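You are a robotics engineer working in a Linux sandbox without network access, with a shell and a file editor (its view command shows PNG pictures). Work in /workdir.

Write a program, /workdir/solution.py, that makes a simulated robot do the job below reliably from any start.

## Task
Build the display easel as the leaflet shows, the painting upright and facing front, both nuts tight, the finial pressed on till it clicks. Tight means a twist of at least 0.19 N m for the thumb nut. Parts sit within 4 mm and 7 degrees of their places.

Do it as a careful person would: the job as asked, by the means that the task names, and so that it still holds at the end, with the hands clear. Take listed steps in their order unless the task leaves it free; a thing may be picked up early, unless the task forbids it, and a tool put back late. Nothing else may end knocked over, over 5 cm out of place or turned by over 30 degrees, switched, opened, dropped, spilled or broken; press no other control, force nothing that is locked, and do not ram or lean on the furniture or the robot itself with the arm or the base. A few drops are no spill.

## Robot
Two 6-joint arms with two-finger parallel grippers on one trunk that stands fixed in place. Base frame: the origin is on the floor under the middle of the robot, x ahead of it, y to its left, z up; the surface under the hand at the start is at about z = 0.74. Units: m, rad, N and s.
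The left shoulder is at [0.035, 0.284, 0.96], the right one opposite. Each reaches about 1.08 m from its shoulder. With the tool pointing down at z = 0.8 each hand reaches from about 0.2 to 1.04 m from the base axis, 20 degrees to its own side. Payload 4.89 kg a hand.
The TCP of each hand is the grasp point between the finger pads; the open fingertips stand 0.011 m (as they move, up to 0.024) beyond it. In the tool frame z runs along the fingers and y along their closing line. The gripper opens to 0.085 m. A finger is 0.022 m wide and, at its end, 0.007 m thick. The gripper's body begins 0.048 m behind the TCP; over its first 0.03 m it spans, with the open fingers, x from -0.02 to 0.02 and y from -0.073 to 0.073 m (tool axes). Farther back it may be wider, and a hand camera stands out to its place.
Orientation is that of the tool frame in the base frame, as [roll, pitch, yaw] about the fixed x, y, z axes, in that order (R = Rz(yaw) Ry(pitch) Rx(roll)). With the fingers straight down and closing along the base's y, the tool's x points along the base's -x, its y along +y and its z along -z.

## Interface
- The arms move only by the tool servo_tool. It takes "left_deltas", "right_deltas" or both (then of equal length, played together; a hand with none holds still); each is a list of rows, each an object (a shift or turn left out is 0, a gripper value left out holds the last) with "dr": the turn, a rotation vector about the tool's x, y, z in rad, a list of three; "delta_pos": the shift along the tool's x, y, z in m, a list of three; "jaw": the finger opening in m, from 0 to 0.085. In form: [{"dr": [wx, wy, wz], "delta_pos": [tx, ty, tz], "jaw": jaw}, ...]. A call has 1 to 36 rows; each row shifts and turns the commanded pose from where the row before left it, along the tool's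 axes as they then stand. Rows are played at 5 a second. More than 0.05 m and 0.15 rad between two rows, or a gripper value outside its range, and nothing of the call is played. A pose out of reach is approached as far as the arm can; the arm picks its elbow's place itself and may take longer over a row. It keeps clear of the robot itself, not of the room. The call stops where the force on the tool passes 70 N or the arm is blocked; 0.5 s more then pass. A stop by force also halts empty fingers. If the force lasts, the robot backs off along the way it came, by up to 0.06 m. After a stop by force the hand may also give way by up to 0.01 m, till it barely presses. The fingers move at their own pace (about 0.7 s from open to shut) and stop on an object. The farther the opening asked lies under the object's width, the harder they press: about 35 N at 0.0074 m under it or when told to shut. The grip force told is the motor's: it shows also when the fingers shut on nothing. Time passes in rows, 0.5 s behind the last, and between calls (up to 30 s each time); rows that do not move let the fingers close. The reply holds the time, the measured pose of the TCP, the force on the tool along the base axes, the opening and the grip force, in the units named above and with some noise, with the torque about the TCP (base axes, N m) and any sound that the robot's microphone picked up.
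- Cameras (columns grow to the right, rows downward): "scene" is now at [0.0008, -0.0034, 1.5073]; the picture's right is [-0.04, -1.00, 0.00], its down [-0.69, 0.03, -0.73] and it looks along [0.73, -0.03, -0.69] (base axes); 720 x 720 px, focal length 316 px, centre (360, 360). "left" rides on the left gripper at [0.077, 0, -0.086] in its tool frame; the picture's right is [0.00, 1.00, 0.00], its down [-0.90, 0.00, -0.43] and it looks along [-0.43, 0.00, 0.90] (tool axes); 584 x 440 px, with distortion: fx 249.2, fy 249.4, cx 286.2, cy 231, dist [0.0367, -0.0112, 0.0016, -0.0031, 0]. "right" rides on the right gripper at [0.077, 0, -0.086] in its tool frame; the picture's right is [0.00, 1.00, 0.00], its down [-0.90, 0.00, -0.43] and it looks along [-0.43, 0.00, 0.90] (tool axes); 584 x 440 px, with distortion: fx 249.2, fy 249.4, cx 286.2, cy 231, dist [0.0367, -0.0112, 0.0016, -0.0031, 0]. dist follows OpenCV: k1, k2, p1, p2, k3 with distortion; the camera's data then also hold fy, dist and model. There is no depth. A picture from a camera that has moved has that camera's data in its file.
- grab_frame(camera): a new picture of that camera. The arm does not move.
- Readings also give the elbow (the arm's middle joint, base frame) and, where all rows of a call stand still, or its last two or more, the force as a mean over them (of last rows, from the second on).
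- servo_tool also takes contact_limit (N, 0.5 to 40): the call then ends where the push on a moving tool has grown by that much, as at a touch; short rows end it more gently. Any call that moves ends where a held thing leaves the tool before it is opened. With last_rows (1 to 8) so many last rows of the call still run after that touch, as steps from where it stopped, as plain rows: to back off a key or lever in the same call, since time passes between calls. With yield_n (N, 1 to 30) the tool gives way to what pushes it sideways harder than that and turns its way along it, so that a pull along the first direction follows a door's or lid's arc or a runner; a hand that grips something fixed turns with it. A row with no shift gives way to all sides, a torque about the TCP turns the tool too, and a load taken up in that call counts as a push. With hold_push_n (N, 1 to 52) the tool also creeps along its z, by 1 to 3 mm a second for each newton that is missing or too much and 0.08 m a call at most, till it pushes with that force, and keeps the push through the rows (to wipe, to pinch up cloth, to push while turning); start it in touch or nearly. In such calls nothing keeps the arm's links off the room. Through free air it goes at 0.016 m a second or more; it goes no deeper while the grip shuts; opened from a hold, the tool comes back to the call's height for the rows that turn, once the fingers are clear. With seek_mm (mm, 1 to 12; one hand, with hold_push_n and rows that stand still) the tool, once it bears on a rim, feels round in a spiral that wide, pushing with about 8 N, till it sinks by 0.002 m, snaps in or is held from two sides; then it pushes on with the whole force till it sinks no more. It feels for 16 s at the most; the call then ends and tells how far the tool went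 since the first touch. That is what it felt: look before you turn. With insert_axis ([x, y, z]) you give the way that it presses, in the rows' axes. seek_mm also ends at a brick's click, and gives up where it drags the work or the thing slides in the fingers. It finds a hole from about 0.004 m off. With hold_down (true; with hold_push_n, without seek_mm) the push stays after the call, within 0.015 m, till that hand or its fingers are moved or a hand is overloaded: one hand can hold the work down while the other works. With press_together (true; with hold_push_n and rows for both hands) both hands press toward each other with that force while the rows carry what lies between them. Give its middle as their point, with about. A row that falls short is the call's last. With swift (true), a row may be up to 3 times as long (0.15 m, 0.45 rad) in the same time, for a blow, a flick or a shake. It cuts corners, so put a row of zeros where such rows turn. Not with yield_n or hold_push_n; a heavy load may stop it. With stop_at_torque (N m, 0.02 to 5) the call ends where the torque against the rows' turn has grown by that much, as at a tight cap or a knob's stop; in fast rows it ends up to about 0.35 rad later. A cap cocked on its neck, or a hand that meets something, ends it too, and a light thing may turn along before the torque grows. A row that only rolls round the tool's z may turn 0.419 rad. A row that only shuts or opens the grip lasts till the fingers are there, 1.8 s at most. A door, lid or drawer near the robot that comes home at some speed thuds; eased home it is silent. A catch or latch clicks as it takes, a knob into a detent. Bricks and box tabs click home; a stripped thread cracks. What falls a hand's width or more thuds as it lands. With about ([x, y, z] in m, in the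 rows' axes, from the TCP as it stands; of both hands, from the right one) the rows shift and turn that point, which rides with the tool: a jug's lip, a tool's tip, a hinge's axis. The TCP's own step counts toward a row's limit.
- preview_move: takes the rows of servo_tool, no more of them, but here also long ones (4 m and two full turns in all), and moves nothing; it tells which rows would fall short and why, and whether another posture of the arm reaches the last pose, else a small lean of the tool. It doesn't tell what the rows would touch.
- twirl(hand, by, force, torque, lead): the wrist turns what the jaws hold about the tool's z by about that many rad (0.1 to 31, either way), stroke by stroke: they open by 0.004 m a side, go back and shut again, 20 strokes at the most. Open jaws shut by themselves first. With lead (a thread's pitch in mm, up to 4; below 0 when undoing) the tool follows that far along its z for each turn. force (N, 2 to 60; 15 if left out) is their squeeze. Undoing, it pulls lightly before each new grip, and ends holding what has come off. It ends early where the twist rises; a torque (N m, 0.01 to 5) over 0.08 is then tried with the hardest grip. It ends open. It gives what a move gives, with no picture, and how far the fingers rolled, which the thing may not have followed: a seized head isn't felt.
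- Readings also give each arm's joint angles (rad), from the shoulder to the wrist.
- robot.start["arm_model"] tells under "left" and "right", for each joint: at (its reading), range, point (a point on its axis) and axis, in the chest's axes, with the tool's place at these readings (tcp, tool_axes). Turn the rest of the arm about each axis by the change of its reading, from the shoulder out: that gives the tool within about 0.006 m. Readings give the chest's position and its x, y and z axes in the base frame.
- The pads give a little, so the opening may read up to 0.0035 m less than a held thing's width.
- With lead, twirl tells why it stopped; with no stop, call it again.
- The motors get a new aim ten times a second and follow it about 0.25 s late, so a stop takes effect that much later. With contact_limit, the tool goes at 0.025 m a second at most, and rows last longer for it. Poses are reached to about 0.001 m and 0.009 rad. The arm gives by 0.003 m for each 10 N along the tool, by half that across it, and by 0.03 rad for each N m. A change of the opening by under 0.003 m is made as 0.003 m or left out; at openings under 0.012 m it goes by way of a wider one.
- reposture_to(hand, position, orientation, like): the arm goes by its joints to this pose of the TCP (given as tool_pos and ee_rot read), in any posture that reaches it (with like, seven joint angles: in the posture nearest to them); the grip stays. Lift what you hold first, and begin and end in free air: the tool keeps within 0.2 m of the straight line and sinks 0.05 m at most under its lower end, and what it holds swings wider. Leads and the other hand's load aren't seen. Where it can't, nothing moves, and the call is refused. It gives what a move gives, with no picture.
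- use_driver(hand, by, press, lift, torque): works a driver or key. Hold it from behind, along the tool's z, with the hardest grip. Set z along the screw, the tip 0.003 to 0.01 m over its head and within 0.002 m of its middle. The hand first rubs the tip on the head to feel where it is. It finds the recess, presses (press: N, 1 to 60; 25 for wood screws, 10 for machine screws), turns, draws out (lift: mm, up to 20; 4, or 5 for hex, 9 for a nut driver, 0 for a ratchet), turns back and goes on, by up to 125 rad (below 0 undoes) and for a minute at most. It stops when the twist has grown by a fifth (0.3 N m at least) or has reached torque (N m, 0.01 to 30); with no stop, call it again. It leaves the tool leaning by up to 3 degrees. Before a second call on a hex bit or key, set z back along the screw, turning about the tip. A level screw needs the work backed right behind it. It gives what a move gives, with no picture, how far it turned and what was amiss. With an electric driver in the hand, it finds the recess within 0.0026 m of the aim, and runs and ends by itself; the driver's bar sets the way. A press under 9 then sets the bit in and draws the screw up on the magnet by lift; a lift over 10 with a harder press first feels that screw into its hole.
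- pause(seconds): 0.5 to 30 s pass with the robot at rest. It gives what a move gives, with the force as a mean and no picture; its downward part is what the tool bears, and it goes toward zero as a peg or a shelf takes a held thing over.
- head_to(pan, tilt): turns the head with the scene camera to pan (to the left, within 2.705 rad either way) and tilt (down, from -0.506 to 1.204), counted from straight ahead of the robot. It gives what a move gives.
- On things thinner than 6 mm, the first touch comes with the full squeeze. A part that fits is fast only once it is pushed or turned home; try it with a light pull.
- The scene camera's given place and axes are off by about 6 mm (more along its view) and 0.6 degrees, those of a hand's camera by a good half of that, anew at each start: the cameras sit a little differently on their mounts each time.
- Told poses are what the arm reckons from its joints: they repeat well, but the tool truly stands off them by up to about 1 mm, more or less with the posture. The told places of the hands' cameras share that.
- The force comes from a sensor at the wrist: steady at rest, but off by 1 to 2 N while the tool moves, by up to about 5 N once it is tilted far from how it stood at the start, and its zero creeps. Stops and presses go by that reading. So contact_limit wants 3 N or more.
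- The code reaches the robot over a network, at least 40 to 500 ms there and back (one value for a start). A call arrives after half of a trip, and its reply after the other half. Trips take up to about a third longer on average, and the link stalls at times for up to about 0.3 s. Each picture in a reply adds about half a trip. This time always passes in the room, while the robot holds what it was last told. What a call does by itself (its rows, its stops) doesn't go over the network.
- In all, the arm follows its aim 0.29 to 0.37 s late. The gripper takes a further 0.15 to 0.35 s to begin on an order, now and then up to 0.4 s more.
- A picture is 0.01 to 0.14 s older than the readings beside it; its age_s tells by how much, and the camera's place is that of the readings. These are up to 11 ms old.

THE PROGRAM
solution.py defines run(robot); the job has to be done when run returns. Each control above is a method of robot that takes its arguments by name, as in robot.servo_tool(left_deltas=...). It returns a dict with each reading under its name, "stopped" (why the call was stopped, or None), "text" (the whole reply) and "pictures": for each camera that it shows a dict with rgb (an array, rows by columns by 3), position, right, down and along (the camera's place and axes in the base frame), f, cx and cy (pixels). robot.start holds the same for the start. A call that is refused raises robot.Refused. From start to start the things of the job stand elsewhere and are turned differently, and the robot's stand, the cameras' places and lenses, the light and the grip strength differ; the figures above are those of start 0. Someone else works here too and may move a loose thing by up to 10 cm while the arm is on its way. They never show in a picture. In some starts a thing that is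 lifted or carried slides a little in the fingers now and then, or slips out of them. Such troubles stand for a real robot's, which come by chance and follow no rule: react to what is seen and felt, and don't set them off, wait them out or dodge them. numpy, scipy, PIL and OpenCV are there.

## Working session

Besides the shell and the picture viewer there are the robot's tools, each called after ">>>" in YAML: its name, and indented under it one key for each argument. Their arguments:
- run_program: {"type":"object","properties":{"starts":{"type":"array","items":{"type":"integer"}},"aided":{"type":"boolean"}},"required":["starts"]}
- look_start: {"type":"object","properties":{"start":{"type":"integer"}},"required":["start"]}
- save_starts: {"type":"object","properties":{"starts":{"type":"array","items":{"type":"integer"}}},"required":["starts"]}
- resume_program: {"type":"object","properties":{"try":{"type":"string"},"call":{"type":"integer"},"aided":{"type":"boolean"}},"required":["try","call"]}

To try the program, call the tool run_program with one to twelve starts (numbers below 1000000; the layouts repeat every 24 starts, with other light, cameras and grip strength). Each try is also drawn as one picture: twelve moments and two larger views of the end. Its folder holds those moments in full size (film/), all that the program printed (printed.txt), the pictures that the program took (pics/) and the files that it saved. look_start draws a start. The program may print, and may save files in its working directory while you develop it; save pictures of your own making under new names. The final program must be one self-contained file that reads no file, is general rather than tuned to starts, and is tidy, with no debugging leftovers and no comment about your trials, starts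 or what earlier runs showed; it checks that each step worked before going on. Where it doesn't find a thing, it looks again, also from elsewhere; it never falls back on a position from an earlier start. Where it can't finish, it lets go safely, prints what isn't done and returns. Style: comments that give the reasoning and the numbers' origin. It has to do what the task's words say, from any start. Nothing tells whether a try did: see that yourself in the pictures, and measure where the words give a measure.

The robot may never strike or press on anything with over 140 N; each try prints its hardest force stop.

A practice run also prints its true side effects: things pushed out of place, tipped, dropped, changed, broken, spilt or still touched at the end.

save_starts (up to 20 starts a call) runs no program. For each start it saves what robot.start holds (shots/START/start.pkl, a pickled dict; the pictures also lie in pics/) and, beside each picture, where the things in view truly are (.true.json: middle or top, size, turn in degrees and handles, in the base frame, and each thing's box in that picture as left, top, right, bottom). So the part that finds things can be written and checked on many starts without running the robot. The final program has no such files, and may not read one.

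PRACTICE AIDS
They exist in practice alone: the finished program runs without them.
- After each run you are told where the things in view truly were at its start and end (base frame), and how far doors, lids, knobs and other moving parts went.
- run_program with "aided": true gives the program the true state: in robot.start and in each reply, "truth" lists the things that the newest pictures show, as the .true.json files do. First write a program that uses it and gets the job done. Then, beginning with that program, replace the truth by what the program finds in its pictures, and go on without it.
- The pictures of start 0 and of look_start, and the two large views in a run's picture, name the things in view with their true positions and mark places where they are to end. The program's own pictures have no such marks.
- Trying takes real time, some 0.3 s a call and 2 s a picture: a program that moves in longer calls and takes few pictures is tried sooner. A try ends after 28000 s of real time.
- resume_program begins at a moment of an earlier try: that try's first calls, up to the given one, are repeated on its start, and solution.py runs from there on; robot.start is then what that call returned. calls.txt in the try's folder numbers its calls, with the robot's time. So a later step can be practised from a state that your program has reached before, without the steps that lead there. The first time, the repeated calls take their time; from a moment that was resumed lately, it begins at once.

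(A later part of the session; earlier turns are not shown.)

```bash
cd /workdir; cat src/f_motion.py src/g_grasp.py
```

```text
# ------------------------------------------------------------------------------------------------
# Moving
# ------------------------------------------------------------------------------------------------

TABLE_BOX = Block((560, 1500), 900, (600, TABLE)).box
CAMERA_IN_TOOL = shift(77, 0, -86) @ ry(-25.5) @ rz(90)
ROW_SHIFT, ROW_TURN, ROWS_PER_CALL = 48, 8.3, 36       # just inside servo_tool's limits


class Arm:
    def __init__(self, side):
        self.side, self.sign = side, 1 if side == 'left' else -1
        self.home = shift(560, self.sign * 400, 1020) @ pointing()
        self.pose = self.opening = self.force = self.torque = None
        self.part = self.in_hand = None     # what it holds, and that part's pose in the tool's frame

    def boxes(self):
        joints = solve_joints(self.side, self.pose)
        hand = (finger_boxes(self.opening) + HAND_BODY).moved(self.pose)
        return hand if joints is None else hand + link_boxes(self.side, joints)

    def clearance(self, pose, opening, obstacles):
        """Room round the arm at a pose. The body and the links are modelled more roughly than the
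        fingers, so they are given more."""
        joints = solve_joints(self.side, pose)
        if joint_margin(joints) < 0:
            return -np.inf
        return min(finger_boxes(opening).moved(pose).gap(obstacles), HAND_BODY.moved(pose).gap(obstacles) - 1,
                   link_boxes(self.side, joints).gap(obstacles) - 10)

    def tool_for(self, pose):
        """Where the TCP has to be for the held part to be at a pose."""
        return pose @ inv(self.in_hand)


def boxes_of(parts):
    return sum((part.boxes for part in parts), Boxes())


def eased(count):
    """Fractions of a move that starts and ends softly."""
    return (1 - np.cos(np.linspace(0, np.pi, count + 1)[1:])) / 2


class Rig:
    """The robot, and what is known to stand round it."""

    def __init__(self, robot):
        self.robot = robot
        self.left, self.right = self.arms = Arm('left'), Arm('right')
        self.mounts = {camera: np.eye(4) for camera in ('left', 'right', 'scene')}
        self.things = []
        self.read(robot.start)

    def other(self, arm):
        return self.right if arm is self.left else self.left

    def read(self, reply):
        for arm in self.arms:
            axes = Rotation.from_euler('xyz', reply[f'{arm.side}_ee_rot']).as_matrix()
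            arm.pose = frame(axes, 1000 * np.array(reply[f'{arm.side}_tool_pos']))
            arm.opening = 1000 * reply[f'{arm.side}_grip_width']
            arm.force = np.array(reply[f'{arm.side}_wrist_force'])
            arm.torque = np.array(reply[f'{arm.side}_ft_torque'])
            if arm.part:
                arm.part.pose = arm.pose @ arm.in_hand
        return reply

    def view(self, camera, picture=None):
        picture = picture or self.robot.grab_frame(camera=camera)['pictures'][camera]
        return View(camera, picture, self.mounts[camera], self.left.boxes() + self.right.boxes())

    def obstacles(self, without=()):
        return TABLE_BOX + boxes_of(thing for thing in self.things if thing not in without)

    def play(self, arm, poses, opening=None, **options):
        """Runs the TCP through some poses, one a row. Tells whether it got through unstopped.

        The rows start from the measured pose, so that each move also makes up for the last one's
        shortfall."""
        steps = [difference(a, b) for a, b in zip([arm.pose, *poses], poses)]
        rows = [{'delta_pos': (step[:3] / 1000).tolist(), 'dr': np.radians(step[3:]).tolist()} for step in steps]
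        if opening is not None:
            rows[0]['jaw'] = float(np.clip(opening, 0, FULL_OPEN)) / 1000
        for first in range(0, len(rows), ROWS_PER_CALL):
            reply = self.read(self.robot.servo_tool(
                **{f'{arm.side}_deltas': rows[first:first + ROWS_PER_CALL]}, **options))
            self.check_hold(arm, reply)
            if reply['stopped']:
                return False
        return True

    def check_hold(self, arm, reply):
        if arm.part and ('left the tool' in (reply['stopped'] or '') or arm.opening < 2):
            part, arm.part = arm.part, None
            raise Dropped(part)

    def slide(self, arm, goal, speed=100, **options):
        """Moves in a straight line at about some mm a second."""
        step = difference(arm.pose, goal)
        count = int(max(norm(step[:3]) / (speed / 5), norm(step[3:]) / min(ROW_TURN, speed / 15))) + 1
        return self.play(arm, [arm.pose @ twist(step * (k + 1) / count) for k in range(count)], **options)

    def settle(self, arm, goal):
        """Comes to a pose closely: the joints' friction leaves up to a millimetre each time."""
        self.slide(arm, goal, speed=50)
        point = apply(arm.in_hand, (0, 0, 0)) if arm.part else np.zeros(3)
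        for _ in range(3):
            if norm(apply(arm.pose, point) - apply(goal, point)) < 0.3:
                break
            self.slide(arm, goal, speed=50)

    def set_jaws(self, arm, opening):
        self.read(self.robot.servo_tool(**{f'{arm.side}_deltas': [{'jaw': min(opening, FULL_OPEN) / 1000}]}))

    def route(self, arm, goal, opening):
        """Rows' poses for a free move with room to spare, or None. The joints move evenly; where
        the direct way is blocked, the hand rises first, comes down last, or goes by its home."""
        obstacles = self.obstacles([arm.part]) + self.other(arm).boxes()
        opening = max(opening, arm.opening)

        def room(pose):
            load = arm.part.shape.boxes.moved(pose @ arm.in_hand).gap(obstacles) if arm.part else np.inf
            return min(load, arm.clearance(pose, opening, obstacles))

        def raised(pose, height):
            lifted = (shift(-back * height, 0, height) @ pose for back in (0, 0.5, 1, 2))
            return next((p for p in lifted if joint_margin(solve_joints(arm.side, p)) > 3), pose)

        def fits(pose):
            # The ends may lie close to things; away from them, 15 mm of room are asked for.
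            return room(pose) >= min(15, *(free - 1 + 0.1 * norm(pose[:3, 3] - end[:3, 3]) for end, free in ends))

        ends = [(pose, room(pose)) for pose in (arm.pose, goal)]
        heights = sorted(itertools.product((0, 50, 120, 220), repeat=2), key=sum)
        for by_home, (first, last) in itertools.product((False, True), heights):
            stops = [arm.pose, raised(arm.pose, first), *[arm.home][:by_home], raised(goal, last), goal]
            legs = [self._leg(arm, a, b) for a, b in zip(stops, stops[1:]) if not np.allclose(a, b)]
            if None not in legs and all(map(fits, itertools.chain(*legs))):
                return [*itertools.chain(*legs), goal]
        return None

    @staticmethod
    def _leg(arm, start, end):
        first, last = solve_joints(arm.side, start), solve_joints(arm.side, end)
        if first is None or last is None:
            return None
        pace = 0.75 if arm.part else 1      # loads are carried more slowly
        count = 2
        while True:
            poses = [arm_frames(arm.side, first + (last - first) * f)[-1] for f in eased(count)]
            steps = np.array([difference(a, b) for a, b in zip([start, *poses], poses)])
            excess = max(norm(steps[:, :3], axis=1).max() / ROW_SHIFT, norm(steps[:, 3:], axis=1).max() / ROW_TURN)
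            if excess <= pace:
                return poses
            count = int(count * excess / pace) + 1

    def travel(self, arm, goal, opening=None):
        for park_other in (False, True):
            if park_other and not self.other(arm).part:
                self.park(self.other(arm))
            poses = self.route(arm, goal, opening or 0)
            if poses:
                if not self.play(arm, poses, opening):
                    raise Trouble(f'the {arm.side} arm was stopped on its way')
                return
        raise Trouble(f'no free way for the {arm.side} arm')

    def park(self, arm):
        if norm(difference(arm.pose, arm.home)) > 20:
            poses = self.route(arm, arm.home, 0)
            if not poses or not self.play(arm, poses):
                raise Trouble(f'the {arm.side} arm could not get back')

    def aim(self, arm, point, azimuth, elevation, distance=180):
        """Points an empty hand's camera at a point, as nearly as it can from the given direction
        (azimuth 0 looks away from the robot, 90 to its left). Returns the view, or None."""
        others = self.obstacles() + self.other(arm).boxes()
        changes = sorted(itertools.product(range(-40, 41, 10), range(-10, 41, 10), (0, 30, 70, 130)),
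                         key=lambda change: abs(change[0]) + abs(change[1]) + change[2] / 3)
        for turn, rise, back in changes:
            # The point is put 5 degrees off the camera's axis, on the side away from the fingers.
            eye = point - (distance + back) * (rz(azimuth + turn) @ ry(elevation + rise))[:3, 0]
            pose = shift(*eye) @ pointing(azimuth + turn, 69.5 - elevation - rise) @ shift(*-CAMERA_IN_TOOL[:3, 3])
            if (joint_margin(solve_joints(arm.side, pose)) > 3 and arm.clearance(pose, FULL_OPEN, others) > 15
                    and not self.other(arm).boxes().hide(eye, np.array([point]), 5)):
                poses = self.route(arm, pose, FULL_OPEN)
                if poses and self.play(arm, poses, FULL_OPEN):
                    return self.view(arm.side)
        return None


# ------------------------------------------------------------------------------------------------
# Choosing grasps
# ------------------------------------------------------------------------------------------------

@dataclass
class Hold:
    """A place on a part at which the jaws can close."""
    point: tuple                # midway between the pads, in the part's frame
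    width: float
    reach: float                # how far the pads' lowest corner goes below the point
    across: float = 90          # direction of closing, as a heading in the part's frame
    tilt: float = 0             # the best tilt of the tool when picking up
    tilts: range = range(-60, 61, 10)
    slack: float = 7            # room on each side when open
    cost: float = 0

    @property
    def opening(self):
        return self.width + 2 * self.slack


# The pads stay 1.5 mm above the table. Ledge, painting and rail are held 43 mm from the middle,
# so that the hand passes between the mast and an upright.
POST_HOLDS = [Hold((0, 0, z), 20, 5.5, 0, tilt=-12, tilts=range(-42, 61, 6), cost=abs(z - 148) / 30)
              for z in (148, 170, 120)]
HOLDS = {
    # One finger's corner dips into the middle socket, the other finger takes the back face.
    'base': [Hold((0, 53.7, BASE_TOP), 42.7, 9, tilt=35, tilts=(-65, -50, -35, 35, 50, 65), slack=3.4)],
    'upright': POST_HOLDS,
    'mast': POST_HOLDS,
    'peg': [Hold((0, -46, 0), 16, 7, 0, tilt=30, tilts=range(-60, 61, 10))],
    'ledge': [Hold((x, -39.7, 18), 6.5, 5, slack=4) for x in (43, -43)]
             + [Hold((x, -25.2, 10), 35.5, 7, cost=3) for x in (43, -43)],
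    'clamp': [Hold((0, -26, 16), 52, 9, 0, tilt=10), Hold((0, -4, 16), 42, 9, 0, tilt=30, cost=1)],
    'rail': [Hold((x, 0, 6), 30, 4.5) for x in (43, -43)],
    'nut': [Hold((0, 0, 7), 25.5, 5, across) for across in range(0, 180, 45)],
    'finial': [Hold((0, 0, 18), 25, 8, across) for across in range(0, 180, 45)],
    'painting': [Hold((x, 0, 91), 16, 10, tilts=range(-20, 21, 10), slack=8) for x in (43, -43)],
}
HALF_TURN = [np.eye(4), rz(180)]
ANY_TURN = [rz(angle) for angle in range(0, 180, 30)]
ALIKE = {'upright': HALF_TURN, 'mast': HALF_TURN, 'rail': HALF_TURN, 'nut': ANY_TURN, 'finial': ANY_TURN}


@dataclass
class Grasp:
    arm: Arm
    hold: Hold
    alike: np.ndarray           # the turn of the part into itself under which the hold is meant
    in_hand: np.ndarray
    lean: float                 # a far painting is tipped toward the robot before the jaws shut
    cost: float

    def approach(self, pose):
        """The tool's pose when the fingers first stand round the part."""
        leaning = shift(z=92) @ rx(1.45 * self.lean) @ shift(z=-92)     # about the painting's top
        return pose @ leaning @ self.alike @ inv(self.in_hand)

    def tool(self, pose):
        """The tool's pose when the jaws shut."""
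        leaning = shift(y=-10) @ rx(self.lean) @ shift(y=10)            # about its lower edge
        return pose @ leaning @ self.alike @ inv(self.in_hand)

    def picking(self, pose):
        return [standoff(self.approach(pose)), self.approach(pose), self.tool(pose)]


def tool_on(hold, pose, flip, tilt):
    """The tool's pose for a hold, such that the pads' overlap is centred on the hold's point."""
    closing = (pose @ rz(hold.across))[:3, 0]
    if abs(closing[2]) > 0.5:
        return None
    sine, cosine = abs(np.sin(np.radians(tilt))), np.cos(np.radians(tilt))
    # Level with the point, a line crosses the pad: from its low side to its end or its other side.
    width = min(2 * PAD_HALF, hold.reach / max(sine, 1e-6))
    depth = (hold.reach - width * sine / 2) / cosine
    axes = pointing(heading(closing) - 90 + flip, tilt)
    return shift(*apply(pose, hold.point)) @ axes @ shift(
        -np.sign(tilt) * (PAD_HALF - width / 2), 0, depth - fingertip(hold.width))


def standoff(tool, distance=35):
    """The pose from which a grasp is approached: back along the fingers, and up."""
    return shift(z=0.6 * distance) @ tool @ shift(z=-distance)


def strain(arm, *tools):
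    """A cost for poses near the arm's limits or with the wrist wound up; infinite beyond them."""
    cost = 0
    for tool in tools:
        joints = solve_joints(arm.side, tool)
        if joint_margin(joints) < 2:
            return np.inf
        cost += max(0, 15 - joint_margin(joints)) / 10 + (joints[5] / 130) ** 2
    return cost / len(tools)


def grasps_at(arms, kind, pose):
    """All grasps within reach on a part at a pose, whatever may be in their way."""
    for arm, alike, hold, flip in itertools.product(arms, ALIKE.get(kind, FLAT), HOLDS[kind], (0, 180)):
        for tilt, lean in itertools.product(hold.tilts, (0, 8, 15, 22) if kind == 'painting' else (0,)):
            tool = tool_on(hold, pose @ alike, flip, tilt)
            if tool is not None:
                grasp = Grasp(arm, hold, alike, inv(tool) @ pose @ alike, lean,
                              hold.cost + abs(tilt - hold.tilt) / 12 + lean / 10 + 3 * arms.index(arm))
                grasp.cost += strain(arm, *grasp.picking(pose))
                if np.isfinite(grasp.cost):
                    yield grasp


def has_room(grasp, kind, tools, obstacles):
    """Whether the open hand is clear of some obstacles at some poses, and of the part it takes."""
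    if kind != 'base':      # whose grasp reaches into a socket
        hand = finger_boxes(grasp.hold.opening) + HAND_BODY
        if SHAPES[kind].boxes.moved(grasp.in_hand).gap(hand) < 0.5:
            return False
    return all(grasp.arm.clearance(tool, grasp.hold.opening, obstacles) > 1 for tool in tools)


def best_grasp(grasps, kind, pose, around, goals, around_goals):
    """The cheapest of some grasps that can take a part at a pose and bring it to each of some others."""
    def total(grasp):
        tools = [goal @ inv(grasp.in_hand) for goal in goals]
        return grasp.cost + (strain(grasp.arm, *tools) if goals else 0), tools

    for (cost, tools), grasp in sorted(((total(grasp), grasp) for grasp in grasps), key=lambda item: item[0][0]):
        if not np.isfinite(cost):
            break
        if has_room(grasp, kind, grasp.picking(pose), around) and has_room(grasp, kind, tools, around_goals):
            return grasp
    return None
```

```bash
cd /workdir; cat src/h_table.py src/i_build.py
```

```text
# ------------------------------------------------------------------------------------------------
# Work on the table: finding things, picking them up, and making room
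# ------------------------------------------------------------------------------------------------

WOODEN = ['base', 'ledge', 'rail', 'upright', 'upright', 'mast']
SMALL = ['clamp', 'painting', 'peg', 'peg', 'finial', 'nut', 'nut']
SURE = 0.42     # the agreement is 0.5 to 0.8 for a thing rightly placed, and mostly under 0.35 if not

# Where the hands look at the table from: x, y to the hand's own side, z, yaw toward that side,
# tilt. The first three cover what is in reach, with turns that show how each camera is mounted.
LOOKOUTS = [(800, 360, 1040, 0, -8), (840, 180, 1000, -80, 0), (830, 290, 980, 40, 5),
            (880, 330, 1000, 0, 20), (700, 480, 1000, 60, 0), (680, 200, 1000, -30, -5)]


class Bench:
    """The loose parts on the table."""

    def __init__(self, rig):
        self.rig = rig
        self.loose = []
        self.free = None        # grid cells on which something may be set down
        self.reserved = Boxes()

    def look_round(self, arms, lookouts):
        for arm in arms:
            for x, y, z, yaw, tilt in lookouts:
                for rise in (0, 70):
                    pose = shift(x - rise, arm.sign * (y + rise), z + rise) @ pointing(arm.sign * yaw, tilt)
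                    if arm.clearance(pose, FULL_OPEN, self.rig.obstacles()) > 20:
                        self.rig.travel(arm, pose, FULL_OPEN)
                        yield self.rig.view(arm.side)
                        break
            self.rig.park(arm)

    def survey(self):
        rig = self.rig
        views = [rig.view(camera, picture) for camera, picture in rig.robot.start['pictures'].items()]
        views += self.look_round(rig.arms, LOOKOUTS[:3])
        self.calibrate(views)
        missing = self.identify(views, WOODEN + SMALL)
        if missing:
            views += [*self.look_round(rig.arms, LOOKOUTS[3:]), rig.view('scene')]
            missing = self.identify(views, missing, tumbled=True)
        if missing:
            raise Trouble('not found: ' + ', '.join(missing))
        self.add_stands(views)
        bare = TableMap(views).bare | covered(self.loose, margin=15)
        self.free = cv2.morphologyEx(bare.astype(np.uint8), cv2.MORPH_CLOSE, np.ones((7, 7), np.uint8)) > 0

    def calibrate(self, views):
        """The cameras sit some mm off their told places. Seen from several sides, the long wooden
        parts tell by how much."""
        table, parts = TableMap(views), []
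        for kind in WOODEN:
            parts += filter(None, [table.find(kind, parts)])
        groups = {camera: [view for view in views if view.camera == camera] for camera in self.rig.mounts}
        before = {camera: group[0].pose for camera, group in groups.items()}
        mounts = [Freedom(group, np.array((2.5, 2.5, 4, 0.3, 0.3, 0.3)) * (2 if camera == 'scene' else 1))
                  for camera, group in groups.items()]
        Fit(views, parts, mounts + [lying(part, 2) for part in parts])
        for camera, group in groups.items():
            self.rig.mounts[camera] = inv(before[camera]) @ group[0].pose

    def identify(self, views, kinds, tumbled=False):
        """Adds the things of some kinds that the views show; returns the kinds that they don't."""
        things, missing = self.rig.things, []
        table = TableMap(views, [thing for thing in things if thing.middle[2] > TABLE + 40])
        for kind in kinds:
            if kind == 'clamp' and not any(thing.kind == 'leaflet' for thing in things):
                things += filter(None, [table.find_leaflet(things)])    # whose drawings could mislead
            part = table.find(kind, things, tumbled)
            if part and Fit(table.best_views(part, things), [part], [lying(part, 1)], things).agreement(part) > SURE:
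                things.append(part)
                self.loose.append(part)
            else:
                missing.append(kind)
        return missing

    def add_stands(self, views):
        """The painting's holder and the pegs' rest lie under them, and have to stay where they are."""
        painting, = self.of_kind('painting')
        if painting.pose[0, 1] < 0:
            painting.pose = painting.pose @ rz(180)
        guesses = {'holder': [painting.pose],
                   'rest': [peg.pose @ shift(x, -22) for peg in self.of_kind('peg') for x in (-24, 24)]}
        for kind, poses in guesses.items():
            stands = [Part(kind, shift(*pose[:2, 3], TABLE) @ rz(heading(pose[:, 0]))) for pose in poses]
            self.rig.things.append(max(stands, key=lambda stand: Fit(
                views, [stand], [lying(stand, 1)], self.rig.things).agreement(stand)))

    def of_kind(self, kind):
        return [part for part in self.loose if part.kind == kind]

    def search(self, part):
        """Looks for a part that is not where it was, from more and more places."""
        rig = self.rig
        arms = rig.arms if part.middle[1] > 0 else rig.arms[::-1]
        rig.things.remove(part)
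        self.loose.remove(part)
        views = []
        for lookouts, arm in itertools.product((LOOKOUTS[:3], LOOKOUTS[3:]), arms):
            views += self.look_round([arm], lookouts)
            if not self.identify(views + [rig.view('scene')], [part.kind], tumbled=True):
                return self.loose[-1]
        raise Trouble(f'the {part.kind} is nowhere to be seen')

    def still_there(self, part, view):
        """Measures a part afresh in a close view. Parts that look much alike end for end are tried
        both ways round."""
        turns = [np.eye(4)] + ([rx(180)] if part.kind in ('mast', 'upright') else [])
        trials = [Part(part.kind, part.pose @ shift(*part.shape.middle) @ turn @ shift(*-part.shape.middle))
                  for turn in turns]
        others = [thing for thing in self.rig.things if thing is not part]
        merits = [Fit([view], [trial], [lying(trial, 3)], others).agreement(trial) for trial in trials]
        if merits[0] > max(SURE, max(merits) - 0.05):
            part.pose = trials[0].pose
            return True
        return False

    def pick(self, part, grasp):
        rig, arm, hold = self.rig, grasp.arm, grasp.hold
        rig.travel(arm, grasp.picking(part.pose)[0], hold.opening + 1.3 * grasp.lean)
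        if not self.still_there(part, rig.view(arm.side)):
            raise Dropped(part)
        approach, tool = grasp.picking(part.pose)[1:]
        rig.slide(arm, standoff(approach, 14))
        if not self.still_there(part, rig.view(arm.side)):
            rig.slide(arm, standoff(approach))
            raise Dropped(part)
        approach, tool = grasp.picking(part.pose)[1:]
        rig.slide(arm, standoff(approach, 14))
        rig.slide(arm, approach, 20, contact_limit=12)
        if norm(difference(arm.pose, approach)[:3]) > 3:
            rig.slide(arm, standoff(approach))
            raise Trouble(f'the fingers met something beside the {part.kind}')
        if grasp.lean:
            rig.set_jaws(arm, hold.opening + 4)
            rig.slide(arm, tool, 25, contact_limit=10)
        rig.set_jaws(arm, 0)
        if not -6 < arm.opening - hold.width < 3:
            rig.set_jaws(arm, hold.opening)
            rig.slide(arm, standoff(arm.pose))
            raise Trouble(f'the jaws did not close on the {part.kind} as they should')
        arm.part, arm.in_hand = part, grasp.in_hand
        rig.slide(arm, shift(*25 * (tool @ grasp.in_hand)[:3, 2] if grasp.lean else (0, 0, 20)) @ arm.pose, 50)

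    def let_go(self, arm, hold):
        arm.part = None
        self.rig.set_jaws(arm, hold.opening)

    def set_down(self, grasp, pose):
        rig, arm = self.rig, grasp.arm
        part, tool = arm.part, arm.tool_for(pose)
        rig.travel(arm, shift(z=20) @ tool)
        rig.slide(arm, shift(z=-2 - STANDS.get(part.kind, 0)) @ tool, 15, contact_limit=10 if part.kind == 'base' else 5)
        self.let_go(arm, grasp.hold)
        rig.slide(arm, standoff(arm.pose))

    def spots(self, part):
        """Free poses on the table for a part: near at hand and facing the robot first."""
        others = boxes_of(thing for thing in self.rig.things if thing is not part) + self.reserved
        places = itertools.product(range(640, 900, 25), range(-550, 551, 25), range(-180, 180, 30))
        for x, y, turn in sorted(places, key=lambda p: abs(p[0] - 720) / 2 + abs(p[1] - part.middle[1]) / 2 + abs(p[2])):
            placed = Part(part.kind, resting(part.kind, RESTS.get(part.kind, FLAT)[0], x, y, turn - 90))
            if placed.boxes.gap(others) > 28 and self.free[covered([placed], margin=12)].all():
                yield placed.pose

    def shift_to(self, part, poses):
        """Moves a part to the first of some poses to which a hand can bring it."""
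        arms = self.rig.arms if part.middle[1] > 0 else self.rig.arms[::-1]
        around = self.rig.obstacles([part])
        grasps = [grasp for grasp in grasps_at(arms, part.kind, part.pose)
                  if has_room(grasp, part.kind, grasp.picking(part.pose), around)]
        for pose in poses if grasps else ():
            grasp = best_grasp(grasps, part.kind, part.pose, around, [pose, shift(z=40) @ pose], around)
            if grasp:
                self.pick(part, grasp)
                self.set_down(grasp, pose)
                return
        raise Trouble(f'no way to move the {part.kind}')


# ------------------------------------------------------------------------------------------------
# Building
# ------------------------------------------------------------------------------------------------

@dataclass
class Step:
    name: str
    kind: str
    side: str           # the hand that does it best
    seat: np.ndarray    # the part's place, in the base's frame
    entry: np.ndarray   # from there to where it first meets the easel
    looks: tuple        # azimuth and elevation of the other hand's views, for that hand on the right


def on_post(x, z):
    return shift(x, POST_Y, SOCKET_FLOOR + z)


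PEG_TOP = PEG_HOLE + 5.5
PAINTING_ON_LEDGE = shift(0, -27.3, 10) @ rx(-7)
CLAMP_Z = PEG_TOP + 103
RAIL_TOP = SHOULDER + 12
DOWN_LOOKS = ((50, 40), (120, 40))
STEPS = [
    # From left to right, so that no post hides the next socket from the right hand's camera.
    Step('left upright', 'upright', 'left', on_post(-POST_X, 0), shift(z=24), DOWN_LOOKS),
    Step('mast', 'mast', 'left', on_post(0, 0), shift(z=24), DOWN_LOOKS),
    Step('right upright', 'upright', 'left', on_post(POST_X, 0), shift(z=24), DOWN_LOOKS),
    Step('right peg', 'peg', 'right', on_post(POST_X, PEG_HOLE) @ shift(y=-7), shift(y=-17.5), ((65, 20),)),
    Step('left peg', 'peg', 'right', on_post(-POST_X, PEG_HOLE) @ shift(y=-7), shift(y=-17.5), ((65, 20),)),
    Step('ledge', 'ledge', 'right', on_post(0, PEG_TOP), shift(z=PIN_TIP - PEG_TOP), ((20, 15), (110, 15))),
    Step('painting', 'painting', 'right', on_post(0, PEG_TOP) @ PAINTING_ON_LEDGE, shift(z=14), ((80, 25),)),
    Step('clamp', 'clamp', 'right', on_post(0, CLAMP_Z), shift(z=PIN_TIP - CLAMP_Z), ((60, 15), (120, 15))),
    Step('rail', 'rail', 'right', on_post(0, SHOULDER), shift(z=PIN_TIP - SHOULDER), ((20, 15), (110, 15))),
    Step('left nut', 'nut', 'left', on_post(-POST_X, RAIL_TOP), shift(z=STUD_TIP - RAIL_TOP), ((30, 15), (120, 15))),
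    Step('right nut', 'nut', 'left', on_post(POST_X, RAIL_TOP), shift(z=STUD_TIP - RAIL_TOP), ((30, 15), (120, 15))),
    Step('finial', 'finial', 'left', on_post(0, MAST_TOP), shift(z=PIN_TIP - MAST_TOP), ((30, 15), (120, 15))),
]
SITE = np.array([725, 0])       # both hands reach down onto all three posts of a base that stands here


class Builder:
    def __init__(self, robot):
        self.rig = Rig(robot)
        self.bench = Bench(self.rig)
        self.base = self.site = None
        self.built = {}

    # -- Planning --------------------------------------------------------------------------------

    def choose_site(self):
        """Where the base shall stand, facing the robot, with the fewest parts in its way."""
        bench, base = self.bench, self.bench.of_kind('base')[0]
        fixed = [thing for thing in self.rig.things if thing not in bench.loose or thing.kind in STANDS]

        def cost(pose):
            placed = Part('base', pose)
            if placed.boxes.gap(boxes_of(fixed)) < 30 or not bench.free[covered([placed], margin=12)].all():
                return np.inf
            in_the_way = sum(placed.boxes.gap(part.boxes) < 18 for part in bench.loose if part is not base)
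            return in_the_way + (((pose[:2, 3] - SITE) / 55) ** 2).sum()

        self.site = min((shift(*SITE + (x, y), TABLE) @ rz(-90) for x in range(-30, 61, 10)
                         for y in range(-80, 81, 10)), key=cost)
        bench.reserved = Part('base', self.site).boxes

    def direct_grasp(self, step, part, pose):
        """A grasp that takes a part from a pose straight to its seat, on the easel as it will then be."""
        site = self.base.pose if self.base else self.site
        earlier = [Part('base', site)] + [self.built.get(done.name) or Part(done.kind, site @ done.seat)
                                          for done in STEPS[:STEPS.index(step)]]
        around = boxes_of(earlier) + self.rig.obstacles(
            [part, *self.built.values(), self.base, *self.bench.of_kind('base')])
        seat = site @ step.seat
        way = [seat @ twist(difference(np.eye(4), step.entry) * f) for f in np.linspace(0, 1, 6)]
        way.append(self.hover(step, seat, 25))
        arms = sorted(self.rig.arms, key=lambda arm: arm.side != step.side)
        return best_grasp(grasps_at(arms, part.kind, pose), part.kind, pose, around, way, around)

    @staticmethod
    def hover(step, seat, gap):
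        return seat @ step.entry @ shift(*gap * unit(step.entry[:3, 3]))

    def make_handy(self, step, part):
        self.bench.shift_to(part, (pose for pose in self.bench.spots(part) if self.direct_grasp(step, part, pose)))

    def clear_site(self):
        """Moves aside what lies where the base shall stand, and fetches what would later be out of reach."""
        for part in list(self.bench.loose):
            steps = [step for step in STEPS if step.kind == part.kind]
            if steps and (part.boxes.gap(self.bench.reserved) < 18 or not self.direct_grasp(steps[-1], part, part.pose)):
                self.make_handy(steps[-1], part)

    def place_base(self):
        base, = self.bench.of_kind('base')
        off = difference(self.site, base.pose)
        if norm(off[:2]) > 10 or abs(off[5]) > 4:
            self.bench.shift_to(base, [self.site])
        self.bench.loose.remove(base)
        self.base = base

    # -- Measuring -------------------------------------------------------------------------------

    def measure(self, views, arm=None, looseness=1.0):
        """Fits the easel, and the part that an arm holds, to some views."""
        parts = [self.base, *self.built.values()]
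        freedoms = [Freedom(parts, np.array((2, 2, 0.2, 0.03, 0.03, 0.8)) * looseness, self.base.pose)]
        freedoms += [Freedom([view], (0.6, 0.6, 0.6, 0.1, 0.1, 0.1)) for view in views]
        if arm:
            # The pads centre a part and square it up; along them it can slide and turn.
            freedoms.append(Freedom([arm.part], np.array((3, 0.7, 3, 1, 3, 1)) * looseness, arm.pose))
        for part in self.built.values():
            if part.kind in ('upright', 'mast'):        # they rock in their sockets
                freedoms.append(Freedom([part], (0.2, 0.2, 0.2, 1, 1, 0.7), part.pose @ shift(z=12)))
            else:
                freedoms.append(Freedom([part], (1.2, 1.2, 1, 1.5, 1, 1), part.pose @ shift(*part.shape.middle)))
        fit = Fit(views, parts + [arm.part] * bool(arm) if arm else parts, freedoms, self.rig.things)
        if arm:
            arm.in_hand = inv(arm.pose) @ arm.part.pose
        return fit

    def seat(self, step):
        """A step's place on the easel as it stands: most parts go by the post that carries them."""
        nominal = self.base.pose @ step.seat
        if step.kind in ('upright', 'mast'):
            return nominal
        if step.kind == 'painting':
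            return self.built['ledge'].pose @ PAINTING_ON_LEDGE
        post = next(post for post in STEPS[:3] if post.seat[0, 3] == step.seat[0, 3])
        return self.built[post.name].pose @ inv(post.seat) @ step.seat

    def line_up(self, step, arm):
        """Brings the held part to just short of where it meets the easel, checked by both cameras."""
        rig, eye, part = self.rig, self.rig.other(arm), arm.part
        rig.travel(arm, arm.tool_for(self.hover(step, self.seat(step), 22)))
        point = self.hover(step, self.seat(step), 8)[:3, 3]
        views = [rig.view(arm.side)]
        views += filter(None, (rig.aim(eye, point, -eye.sign * azimuth, elevation) for azimuth, elevation in step.looks))
        fit = self.measure(views, arm)
        if len(views) < 2 or fit.agreement(part) < 0.3:
            raise Trouble(f'could not make out how the {step.name} is held')
        for _ in range(4):
            rig.settle(arm, arm.tool_for(self.hover(step, self.seat(step), 5)))
            self.measure([rig.view(arm.side), rig.view(eye.side)], arm, 0.3)
            off = difference(self.hover(step, self.seat(step), 5), part.pose)
            if norm(off[:3]) < 0.6 and norm(off[3:]) < 0.7:
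                break

    # -- Putting in ------------------------------------------------------------------------------

    def push(self, arm, goal, force, speed=12):
        """Moves the held part toward a pose until it meets something; returns how far short it stays."""
        self.rig.slide(arm, arm.tool_for(goal), speed, contact_limit=force)
        return norm(difference(arm.part.pose, goal)[:3])

    def insert(self, step, arm):
        seat = self.seat(step)
        beyond = seat @ shift(*-2 * unit(step.entry[:3, 3]))
        if step.entry[2, 3] > 50:
            self.push(arm, self.hover(step, seat, -30), 6)
            short = self.push(arm, beyond, 6, 25)
        else:
            short = self.push(arm, beyond, 8)
        return short < 4.5

    def install(self, step):
        rig, bench = self.rig, self.bench
        options = [(self.direct_grasp(step, part, part.pose), part) for part in bench.of_kind(step.kind)]
        grasp, part = min(options, key=lambda option: option[0].cost if option[0] else np.inf)
        if not grasp:
            self.make_handy(step, part)
            grasp = self.direct_grasp(step, part, part.pose)
        arm = grasp.arm
        bench.pick(part, grasp)
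        for _ in range(3):
            self.line_up(step, arm)
            if self.insert(step, arm):
                break
            rig.slide(arm, arm.tool_for(self.hover(step, self.seat(step), 22)), 30)
        else:
            raise Trouble(f'the {step.name} would not go in')
        bench.let_go(arm, grasp.hold)
        bench.loose.remove(part)
        self.built[step.name] = part
        rig.slide(arm, arm.pose @ shift(z=-45), 60)
        self.measure([rig.view(arm.side), rig.view(rig.other(arm).side)])
        rig.park(rig.other(arm))
```

```bash
cd /workdir; cat dev/dv.py dev/mock.py; cat runs/009_start0/printed.txt | head -60; cat runs/010_start0/printed.txt | head -60; ls runs/010_start0 runs/010_start0/pics | head -80
```

```text
import sys,glob,pickle,time,os
sys.path.insert(0,'/workdir/dev')
if os.path.exists('/workdir/dev/a.png'): os.remove('/workdir/dev/a.png')
for _f in sorted(glob.glob('/workdir/src/[a-y]_*.py')): exec(compile(open(_f).read(),_f,'exec'))
np.set_printoptions(precision=2, suppress=True, linewidth=200)
def rpose(r,h): return frame(Rotation.from_euler('xyz',r[h+'_ee_rot']).as_matrix(),np.array(r[h+'_tool_pos'])*1000)
def oldview(run,name,mounts=None):
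    f=glob.glob(f'/workdir/runs/{run}/snap_{name}_*.pkl')[0]; cam=f[:-4].split('_')[-1]
    d=pickle.load(open(f,'rb')); r=d['reply']; B=Boxes()
    if 'left_tool_pos' in r:
        for h in('left','right'): B=B+(finger_boxes(r[h+'_grip_width']*1000)+HAND_BODY).moved(rpose(r,h))
    v=View(cam,d,np.eye(4) if mounts is None else mounts[cam],B); v.reply=r; v.raw=d['rgb']; v.name=name
    return v
KIND={'easel base':'base','easel upright':'upright','easel mast':'mast','ledge peg':'peg','easel ledge':'ledge','lighthouse painting':'painting','canvas clamp':'clamp','easel top rail':'rail','thumb nut':'nut','mast finial':'finial'}
def truepart(t):
    k=KIND.get(t['name']) or ('holder' if t['size'][:2]==[0.1,0.06] else 'rest' if t['size'][:2]==[0.09,0.032] else None)
    if k is None: return None
    R=rz(t['yaw'])
    if k in('upright','mast') and t['tilt']>45: R=R@rx(-90)
    M=shift(*np.array(t['centre'])*1000)@R@shift(*-SHAPES[k].middle)
    if k=='rest': M[2,3]=740
    return Part(k,M)
def trueparts(s):
    from layouts import things
    return [p for p in map(truepart,things(s%24)) if p]
def overlay(v,parts,sc=3,crop=None,others=(),gain=1.0,flip=True):
    im=v.raw if hasattr(v,'raw') else v.rgb
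    im=cv2.resize(np.clip(np.asarray(im,float)[:,:,::-1]*gain,0,255).astype(np.uint8),None,fx=sc,fy=sc,interpolation=cv2.INTER_CUBIC)
    allp=[]
    for p in parts:
        P,W=v.edges_of(p,list(parts)+list(others))
        if len(P)==0: continue
        for a in v.project(P):
            cv2.circle(im,tuple(np.rint(((a+0.5)*sc-0.5)*8).astype(int).tolist()),8,(0,255,0),-1,cv2.LINE_AA,3); allp.append(a)
    if crop is not None:
        if np.isscalar(crop): a=np.array(allp); crop=[*(a.min(0)-crop),*(a.max(0)+crop)] if len(a) else [0,0,999,999]
        x0,y0,x1,y1=[max(0,int(c*sc)) for c in crop]; im=im[y0:y1,x0:x1]
    if flip and v.camera!='scene': im=im[::-1,::-1]
    return np.ascontiguousarray(im)
def around(v,point,w,h=None):
    c=v.project(np.array(point,float)); h=h or w; return [c[0]-w,c[1]-h,c[0]+w,c[1]+h]
def sheet(ims,width=1700,out='/workdir/dev/a.png'):
    rows=[[]];x=0
    for i in ims:
        if x+i.shape[1]>width and rows[-1]: rows.append([]);x=0
        rows[-1].append(i);x+=i.shape[1]+3
    from ortho import row,stack
    stack([row(r) for r in rows],out)
def err(a,b):
    d=difference(a.pose@shift(*a.shape.middle),b.pose@shift(*b.shape.middle)); return np.r_[b.middle-a.middle,a.pose[:3,:3]@d[3:]]
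from dv import *
import warnings; warnings.filterwarnings("ignore")
class Mock:
    class Refused(Exception): pass
    def __init__(s,seed):
        s.start=pickle.load(open(f'/workdir/shots/{seed}/start.pkl','rb')); s.P={h:rpose(s.start,h) for h in('left','right')}; s.w={'left':85.,'right':85.}; s.t=0; s.width=None
    def reply(s):
        r={'stopped':None}
        for h in s.P:
            r[h+'_tool_pos']=s.P[h][:3,3]/1000; r[h+'_ee_rot']=Rotation.from_matrix(s.P[h][:3,:3]).as_euler('xyz'); r[h+'_grip_width']=s.w[h]/1000; r[h+'_wrist_force']=r[h+'_ft_torque']=np.zeros(3)
        return r
    def servo_tool(s,left_deltas=(),right_deltas=(),**k):
        for h,rows in(('left',left_deltas),('right',right_deltas)):
            for r in rows:
                d=np.r_[np.array(r.get('delta_pos',[0,0,0]))*1000,np.degrees(r.get('dr',[0,0,0]))]
                assert norm(d[:3])<=50 and norm(d[3:])<=8.59,d
                s.P[h]=s.P[h]@twist(d); s.t+=0.2
                if 'jaw' in r: s.w[h]=r['jaw']*1000 or s.width
        s.t+=0.7
        return s.reply()
def true_scene(seed):
    P=[p for p in trueparts(seed) if p.kind not in('holder','rest')]
    pa=[p for p in P if p.kind=='painting'][0]; pg=[p for p in P if p.kind=='peg']; m=(pg[0].pose+pg[1].pose)/2
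    for p in P:
        if p.kind not in STANDS: p.pose[2,3]+=TABLE-p.boxes.corners()[...,2].min()
    F=[Part('holder',shift(*pa.pose[:2,3],740)@rz(heading(pa.pose[:,0]))),Part('rest',shift(*(m@shift(y=-22))[:2,3],740)@rz(heading(m[:,0])))]
    return P,F
if __name__=='__main__':
  for seed in map(int,sys.argv[1:]):
    t=time.time(); R=Mock(seed); b=Builder(R); P,F=true_scene(seed); b.rig.things=P+F; b.bench.loose=list(P); b.bench.free=(GRID_X>600)&(abs(GRID_Y)<600)
    log=[]
    class FF:
        def agreement(s,p): return 1
    b.rig.view=lambda c,picture=None: 1; b.bench.still_there=lambda p,v: True; b.measure=lambda *a,**k: FF()
    pick=b.bench.pick
    def pk(part,g):
        R.width=g.hold.width; T=g.tool(part.pose); tilt=np.degrees(np.arcsin(T[2,0]*-1))
        log.append(f"{part.kind[:3]}{'' if b.base else '*'}:{g.arm.side[0]}{[h is g.hold for h in HOLDS[part.kind]].index(True)},{heading(T[:,1])-90:.0f},{tilt:.0f}"+(f',l{g.lean}' if g.lean else '')); pick(part,g)
    b.bench.pick=pk
    aim=b.rig.aim
    def am(arm,pt,az,el,*a):
        v=aim(arm,pt,az,el,*a); c=apply(arm.pose,CAMERA_IN_TOOL[:3,3]); d=pt-c; e=(heading(d)-az,np.degrees(np.arcsin(-d[2]/norm(d)))-el,norm(d)-180)
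        if v is None: log.append('NOAIM')
        elif abs(e[0])+abs(e[1])+e[2]/3>25: log.append('(%.0f,%.0f,%.0f)'%e)
        return v
    b.rig.aim=am
    try:
        list(b.bench.look_round(b.rig.arms,LOOKOUTS[:3]))
        b.choose_site(); b.clear_site(); b.place_base()
        for st in STEPS: b.install(st)
    except Trouble as e: log.append('!!!! '+str(e))
    print(seed,b.site[:2,3],' '.join(log),f'sim {R.t:.0f} cpu {time.time()-t:.0f}',flush=True)
l 2.6 [0.7615, 0.0208, 0.8007] F [1.7, 2.4, 1.6] T [-0.3, 0.3, -0.15] w 0.0493 0.2  
l 4.0 [0.7611, 0.0211, 0.787] F [1.8, 2.8, 3.7] T [-0.29, 0.29, -0.11] w 0.0493 0.1  
l 6.3 [0.7607, 0.021, 0.7861] F [2.9, 2.4, 1.6] T [-0.14, 0.34, -0.06] w 0.0428 33.4  
l 10.5 [0.794, -0.0133, 0.7958] F [0.7, -0.1, -5.8] T [0.19, -0.31, -0.05] w 0.0428 34.9  
l 11.8 [0.7946, -0.0129, 0.7876] F [2.9, -2.1, -1.7] T [0.27, 0.09, 0.0] w 0.0428 34.7  
l 13.5 [0.7946, -0.0133, 0.7875] F [1.1, -0.8, 1.0] T [0.18, 0.11, -0.08] w 0.0496 0.1  
l 14.9 [0.7905, -0.0125, 0.8858] F [0.7, -0.8, 0.6] T [0.16, 0.08, -0.06] w 0.0496 0.1  
snap base left real 1.4
   TRUE easel base [0.741, -0.021, 0.756] -89.0 0 [0.74, 0.772] [0.24, 0.15, 0.032]
l 19.4 [0.7654, 0.1378, 0.7824] F [0.7, -1.0, -0.8] T [0.14, 0.1, 0.01] w 0.0343 0.1  
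snap post0a left real 1.8
l 21.1 [0.7642, 0.1367, 0.7681] F [0.5, -1.2, -0.1] T [0.18, 0.07, 0.0] w 0.0343 0.1  
l 22.7 [0.7642, 0.1367, 0.7682] F [0.7, -1.3, 0.4] T [0.16, 0.06, -0.01] w 0.0201 34.5  
snap post0b left real 1.3
l 27.3 [0.7468, -0.1053, 0.9274] F [3.0, 3.1, 3.0] T [-0.1, 0.6, -0.46] w 0.0201 35.0  
r 30.2 [0.7374, -0.1869, 0.8768] F [0.9, 0.6, 1.8] T [-0.12, 0.24, 0.06] w 0.0853 0.1  
snap post0c right real 1.7
snap post0d left real 1.2
   TRUE easel upright [0.768, -0.105, 0.894] -90.0 0 [0.784, 1.004] [0.02, 0.014, 0.22]
   TRUE easel upright [0.766, 0.222, 0.747] -71.0 90 [0.74, 0.754] [0.02, 0.014, 0.22]
l 33.4 [0.7466, -0.1055, 0.8904] F [3.8, 3.1, 4.2] T [-0.11, 0.59, -0.45] w 0.0201 34.6 stopped in row 1 (left hand): the force on the tool changed by as much as was asked; the commanded pose now lies on the row's line, as far along as the tool got {'stopped in row 1 (left hand)': "the force on the tool changed by as much as was asked; the commanded pose now lies on the row's line, as far along as the tool got"}
snap post0e right real 1.9
   TRUE easel upright [0.767, -0.105, 0.858] -89.0 0 [0.748, 0.968] [0.02, 0.014, 0.22]
   TRUE easel upright [0.766, 0.222, 0.747] -71.0 90 [0.74, 0.754] [0.02, 0.014, 0.22]
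l 35.1 [0.7467, -0.1053, 0.8904] F [4.1, 4.5, 3.8] T [-0.15, 0.61, -0.51] w 0.0394 0.1  
l 36.3 [0.6882, -0.1069, 0.9026] F [3.3, 3.9, 3.4] T [-0.1, 0.57, -0.56] w 0.0401 0.0  
snap post0f right real 1.3
   TRUE easel upright [0.767, -0.106, 0.858] -89.0 0 [0.748, 0.968] [0.02, 0.014, 0.22]
   TRUE easel upright [0.766, 0.222, 0.747] -71.0 90 [0.74, 0.754] [0.02, 0.014, 0.22]
l 38.4 [0.6672, 0.0926, 0.9336] F [3.2, 3.2, 3.5] T [-0.1, 0.58, -0.44] w 0.0401 0.0  
l 42.4 [0.8975, 0.307, 0.7825] F [0.0, -0.7, -0.1] T [0.12, -0.04, 0.01] w 0.034 0.2  
snap post1a left real 1.3
l 43.9 [0.8979, 0.3067, 0.7791] F [0.6, -0.6, 0.4] T [0.14, 0.14, 0.0] w 0.034 0.3 stopped in row 1 (left hand): the force on the tool changed by as much as was asked; the commanded pose now lies on the row's line, as far along as the tool got {'stopped in row 1 (left hand)': "the force on the tool changed by as much as was asked; the commanded pose now lies on the row's line, as far along as the tool got"}
l 45.6 [0.8973, 0.3066, 0.7798] F [1.8, -0.7, 2.5] T [0.11, 0.06, -0.01] w 0.0 25.0  
snap post1b left real 1.2
l 47.1 [0.896, 0.3036, 0.8463] F [0.2, -0.6, -1.3] T [0.09, 0.05, 0.0] w 0.0 28.2 stopped in row 3 (left hand): the held thing left the tool; the commanded pose is now the measured one {'stopped in row 3 (left hand)': 'the held thing left the tool; the commanded pose is now the measured one'}
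r 48.3 [0.7364, -0.1008, 0.8773] F [0.4, 0.2, 1.7] T [-0.06, 0.18, 0.04] w 0.0853 0.1  
snap post1c right real 1.3
snap post1d left real 1.0
   TRUE easel mast [0.81, 0.314, 0.747] -93.0 90 [0.74, 0.754] [0.02, 0.014, 0.238]
l 64.0 [0.7482, -0.0149, 0.8781] F [3.1, 3.0, 3.3] T [-0.09, 0.58, -0.42] w 0.0 28.2 stopped in row 11 (left hand): the force on the tool changed by as much as was asked; the commanded pose now lies on the row's line, as far along as the tool got {'stopped in row 11 (left hand)': "the force on the tool changed by as much as was asked; the commanded pose now lies on the row's line, as far along as the tool got"}
snap post1e right real 1.7
   TRUE easel mast [0.81, 0.314, 0.747] -93.0 90 [0.74, 0.754] [0.02, 0.014, 0.238]
l 65.9 [0.7487, -0.0138, 0.8787] F [3.9, 6.3, 4.2] T [-0.2, 0.6, -0.57] w 0.0394 0.1  
l 67.1 [0.6903, -0.0158, 0.8926] F [3.1, 3.1, 3.7] T [-0.1, 0.63, -0.43] w 0.0401 0.1  
snap post1f right real 1.2
   TRUE easel mast [0.81, 0.314, 0.747] -93.0 90 [0.74, 0.754] [0.02, 0.014, 0.238]
l 69.2 [0.67, 0.184, 0.9232] F [3.6, 3.3, 3.6] T [-0.11, 0.62, -0.46] w 0.0401 0.1  
l 73.1 [0.7971, 0.2327, 0.7827] F [0.6, -0.8, -0.8] T [0.13, 0.08, 0.02] w 0.034 0.1  
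snap post2a left real 1.1
l 74.8 [0.797, 0.2331, 0.7678] F [0.2, -0.7, 0.1] T [0.11, 0.02, 0.02] w 0.034 0.0  
l 76.2 [0.7969, 0.2331, 0.7678] F [0.0, -1.0, 0.0] T [0.15, 0.03, 0.0] w 0.0201 35.2  
snap post2b left real 1.0
l 81.1 [0.742, 0.065, 0.9267] F [2.9, 2.6, 3.2] T [-0.11, 0.61, -0.4] w 0.0201 34.9  
r 82.3 [0.7357, -0.017, 0.8767] F [1.8, -2.7, 0.5] T [0.03, 0.25, -0.03] w 0.0853 0.4  
snap post2c right real 1.5
snap post2d left real 1.2
   TRUE easel upright [0.764, -0.037, 0.86] -84.0 4 [0.749, 0.97] [0.02, 0.014, 0.22]
   TRUE easel upright [0.763, 0.065, 0.894] -89.0 1 [0.784, 1.004] [0.02, 0.014, 0.22]
l 84.5 [0.7424, 0.0646, 0.9145] F [4.0, 3.2, 4.8] T [-0.14, 0.5, -0.5] w 0.0201 35.1 stopped in row 1 (left hand): the force on the tool changed by as much as was asked; the commanded pose now lies on the row's line, as far along as the tool got {'stopped in row 1 (left hand)': "the force on the tool changed by as much as was asked; the commanded pose now lies on the row's line, as far along as the tool got"}
l 47.7 [0.8381, 0.3166, 0.7709] F [0.4, -0.4, -1.0] w 0.034 stopped in row 1 (left hand): the force on the tool changed by as much 
   TRUE easel mast [([0.77, -0.021, 0.898], -89.0, 0)]
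l 55.5 [0.7466, -0.0215, 0.9183] F [3.2, 3.3, 5.1] w 0.0201 stopped in row 1 (left hand): the force on the tool changed by as much 
   TRUE easel mast [([0.668, 0.055, 0.779], -137.0, 90)]
   TRUE easel upright [([0.766, -0.105, 0.858], -89.0, 0), ([0.765, 0.063, 0.892], -89.0, 0)]
l 75.4 [0.7441, 0.0647, 0.8903] F [3.6, 2.5, 4.1] w 0.0201 stopped in row 1 (left hand): the force on the tool changed by as much 
   TRUE easel upright [([0.766, -0.105, 0.858], -89.0, 0), ([0.764, 0.065, 0.858], -89.0, 0)]
r 85.6 [0.936, -0.3451, 0.811] F [1.6, 1.4, 0.2] w 0.0296  
r 86.9 [0.9359, -0.3453, 0.7855] F [2.1, 1.6, 0.4] w 0.0296  
r 88.4 [0.9356, -0.345, 0.7708] F [1.6, 1.2, 0.5] w 0.0296  
r 90.0 [0.9355, -0.345, 0.7706] F [1.5, 1.4, 0.7] w 0.0156  
r 94.7 [0.6784, 0.0636, 0.8181] F [1.4, 1.3, 0.6] w 0.0156  
   TRUE ledge peg [([0.713, 0.064, 0.799], -89.0, 90), ([0.97, -0.393, 0.751], -90.0, 90)]
   TRUE easel upright [([0.766, -0.105, 0.858], -89.0, 0), ([0.764, 0.065, 0.858], -89.0, 0)]
   TRUE easel base [([0.74, -0.02, 0.756], -89.0, 0)]
r 97.4 [0.7072, 0.0629, 0.8187] F [2.2, 1.6, 0.1] w 0.0156 stopped in row 1 (right hand): the force on the tool changed by as muc 
   TRUE ledge peg [([0.741, 0.064, 0.8], -89.0, 91), ([0.97, -0.393, 0.751], -90.0, 90)]
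   TRUE easel base [([0.743, -0.02, 0.756], -91.0, 0)]
travel [0.0005 0.0194 0.0001]
r 99.3 [0.7068, 0.0629, 0.8187] F [2.1, 1.0, 0.5] w 0.0303  
r 102.2 [0.6599, -0.2998, 0.9003] F [1.1, 0.6, -0.5] w 0.0303  
   TRUE ledge peg [([0.742, 0.064, 0.798], -90.0, 94), ([0.97, -0.393, 0.751], -90.0, 90)]
r 105.4 [0.936, -0.3926, 0.8094] F [1.4, 1.0, 0.4] w 0.0303  
r 106.6 [0.9351, -0.3931, 0.786] F [1.0, 1.1, 0.4] w 0.0303  
r 108.1 [0.9364, -0.3929, 0.7706] F [1.7, 1.2, 0.7] w 0.0303  
r 109.5 [0.9364, -0.393, 0.7706] F [1.5, 1.3, 0.7] w 0.0156  
r 114.0 [0.6817, -0.1062, 0.8173] F [1.2, 1.3, 0.0] w 0.0156  
   TRUE ledge peg [([0.742, 0.064, 0.798], -90.0, 94), ([0.716, -0.106, 0.799], -89.0, 90)]
   TRUE easel upright [([0.767, -0.105, 0.858], -91.0, 0), ([0.769, 0.065, 0.858], -91.0, 0)]
   TRUE easel base [([0.743, -0.02, 0.756], -91.0, 0)]
r 116.1 [0.6938, -0.1068, 0.8176] F [2.3, 1.2, 0.2] w 0.0156 stopped in row 1 (right hand): the force on the tool changed by as muc 
   TRUE ledge peg [([0.742, 0.064, 0.798], -90.0, 94), ([0.728, -0.106, 0.8], -89.0, 91)]
   TRUE easel base [([0.743, -0.02, 0.756], -91.0, 0)]
travel [ 0.0001  0.0031 -0.001 ]
r 118.0 [0.6939, -0.1067, 0.8176] F [2.0, 0.8, 0.2] w 0.0303  
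r 120.2 [0.6598, -0.3002, 0.8992] F [1.4, 0.9, -0.5] w 0.0303  
   TRUE ledge peg [([0.742, 0.064, 0.798], -90.0, 94), ([0.731, -0.106, 0.79], -93.0, 108)]
runs/010_start0:
calls.txt
film
film.png
pics
printed.txt
snap_peg0a0_right.pkl
snap_peg0a1_right.pkl
snap_peg0b_right.pkl
snap_peg0c_right.pkl
snap_peg0d_left.pkl
snap_peg0e_right.pkl
snap_peg0f_left.pkl
snap_peg0g_left.pkl
snap_peg1a0_right.pkl
snap_peg1a1_right.pkl
snap_peg1b_right.pkl
snap_peg1c_right.pkl
snap_peg1d_left.pkl
snap_peg1e_right.pkl
snap_peg1f_left.pkl
snap_peg1g_left.pkl
snap_post0a0_left.pkl
snap_post0a1_left.pkl
snap_post0b_left.pkl
snap_post0c_right.pkl
snap_post0f_right.pkl
snap_post1a0_left.pkl
snap_post1a1_left.pkl
snap_post1b_left.pkl
snap_post1c_right.pkl
snap_post1f_right.pkl
solution.py

runs/010_start0/pics:
032_scene.json
032_scene.png
033_left.json
033_left.png
034_scene.json
034_scene.png
036_left.json
036_left.png
041_left.json
041_left.png
044_right.json
044_right.png
049_right.json
049_right.png
050_left.json
050_left.png
051_scene.json
051_scene.png
053_left.json
053_left.png
058_left.json
058_left.png
061_right.json
061_right.png
066_right.json
066_right.png
068_right.json
068_right.png
069_scene.json
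069_scene.png
071_right.json
071_right.png
076_right.json
076_right.png
079_right.json
079_right.png
080_left.json
080_left.png
082_right.json
082_right.png
083_left.json
083_left.png
087_left.json
087_left.png
088_right.json
```

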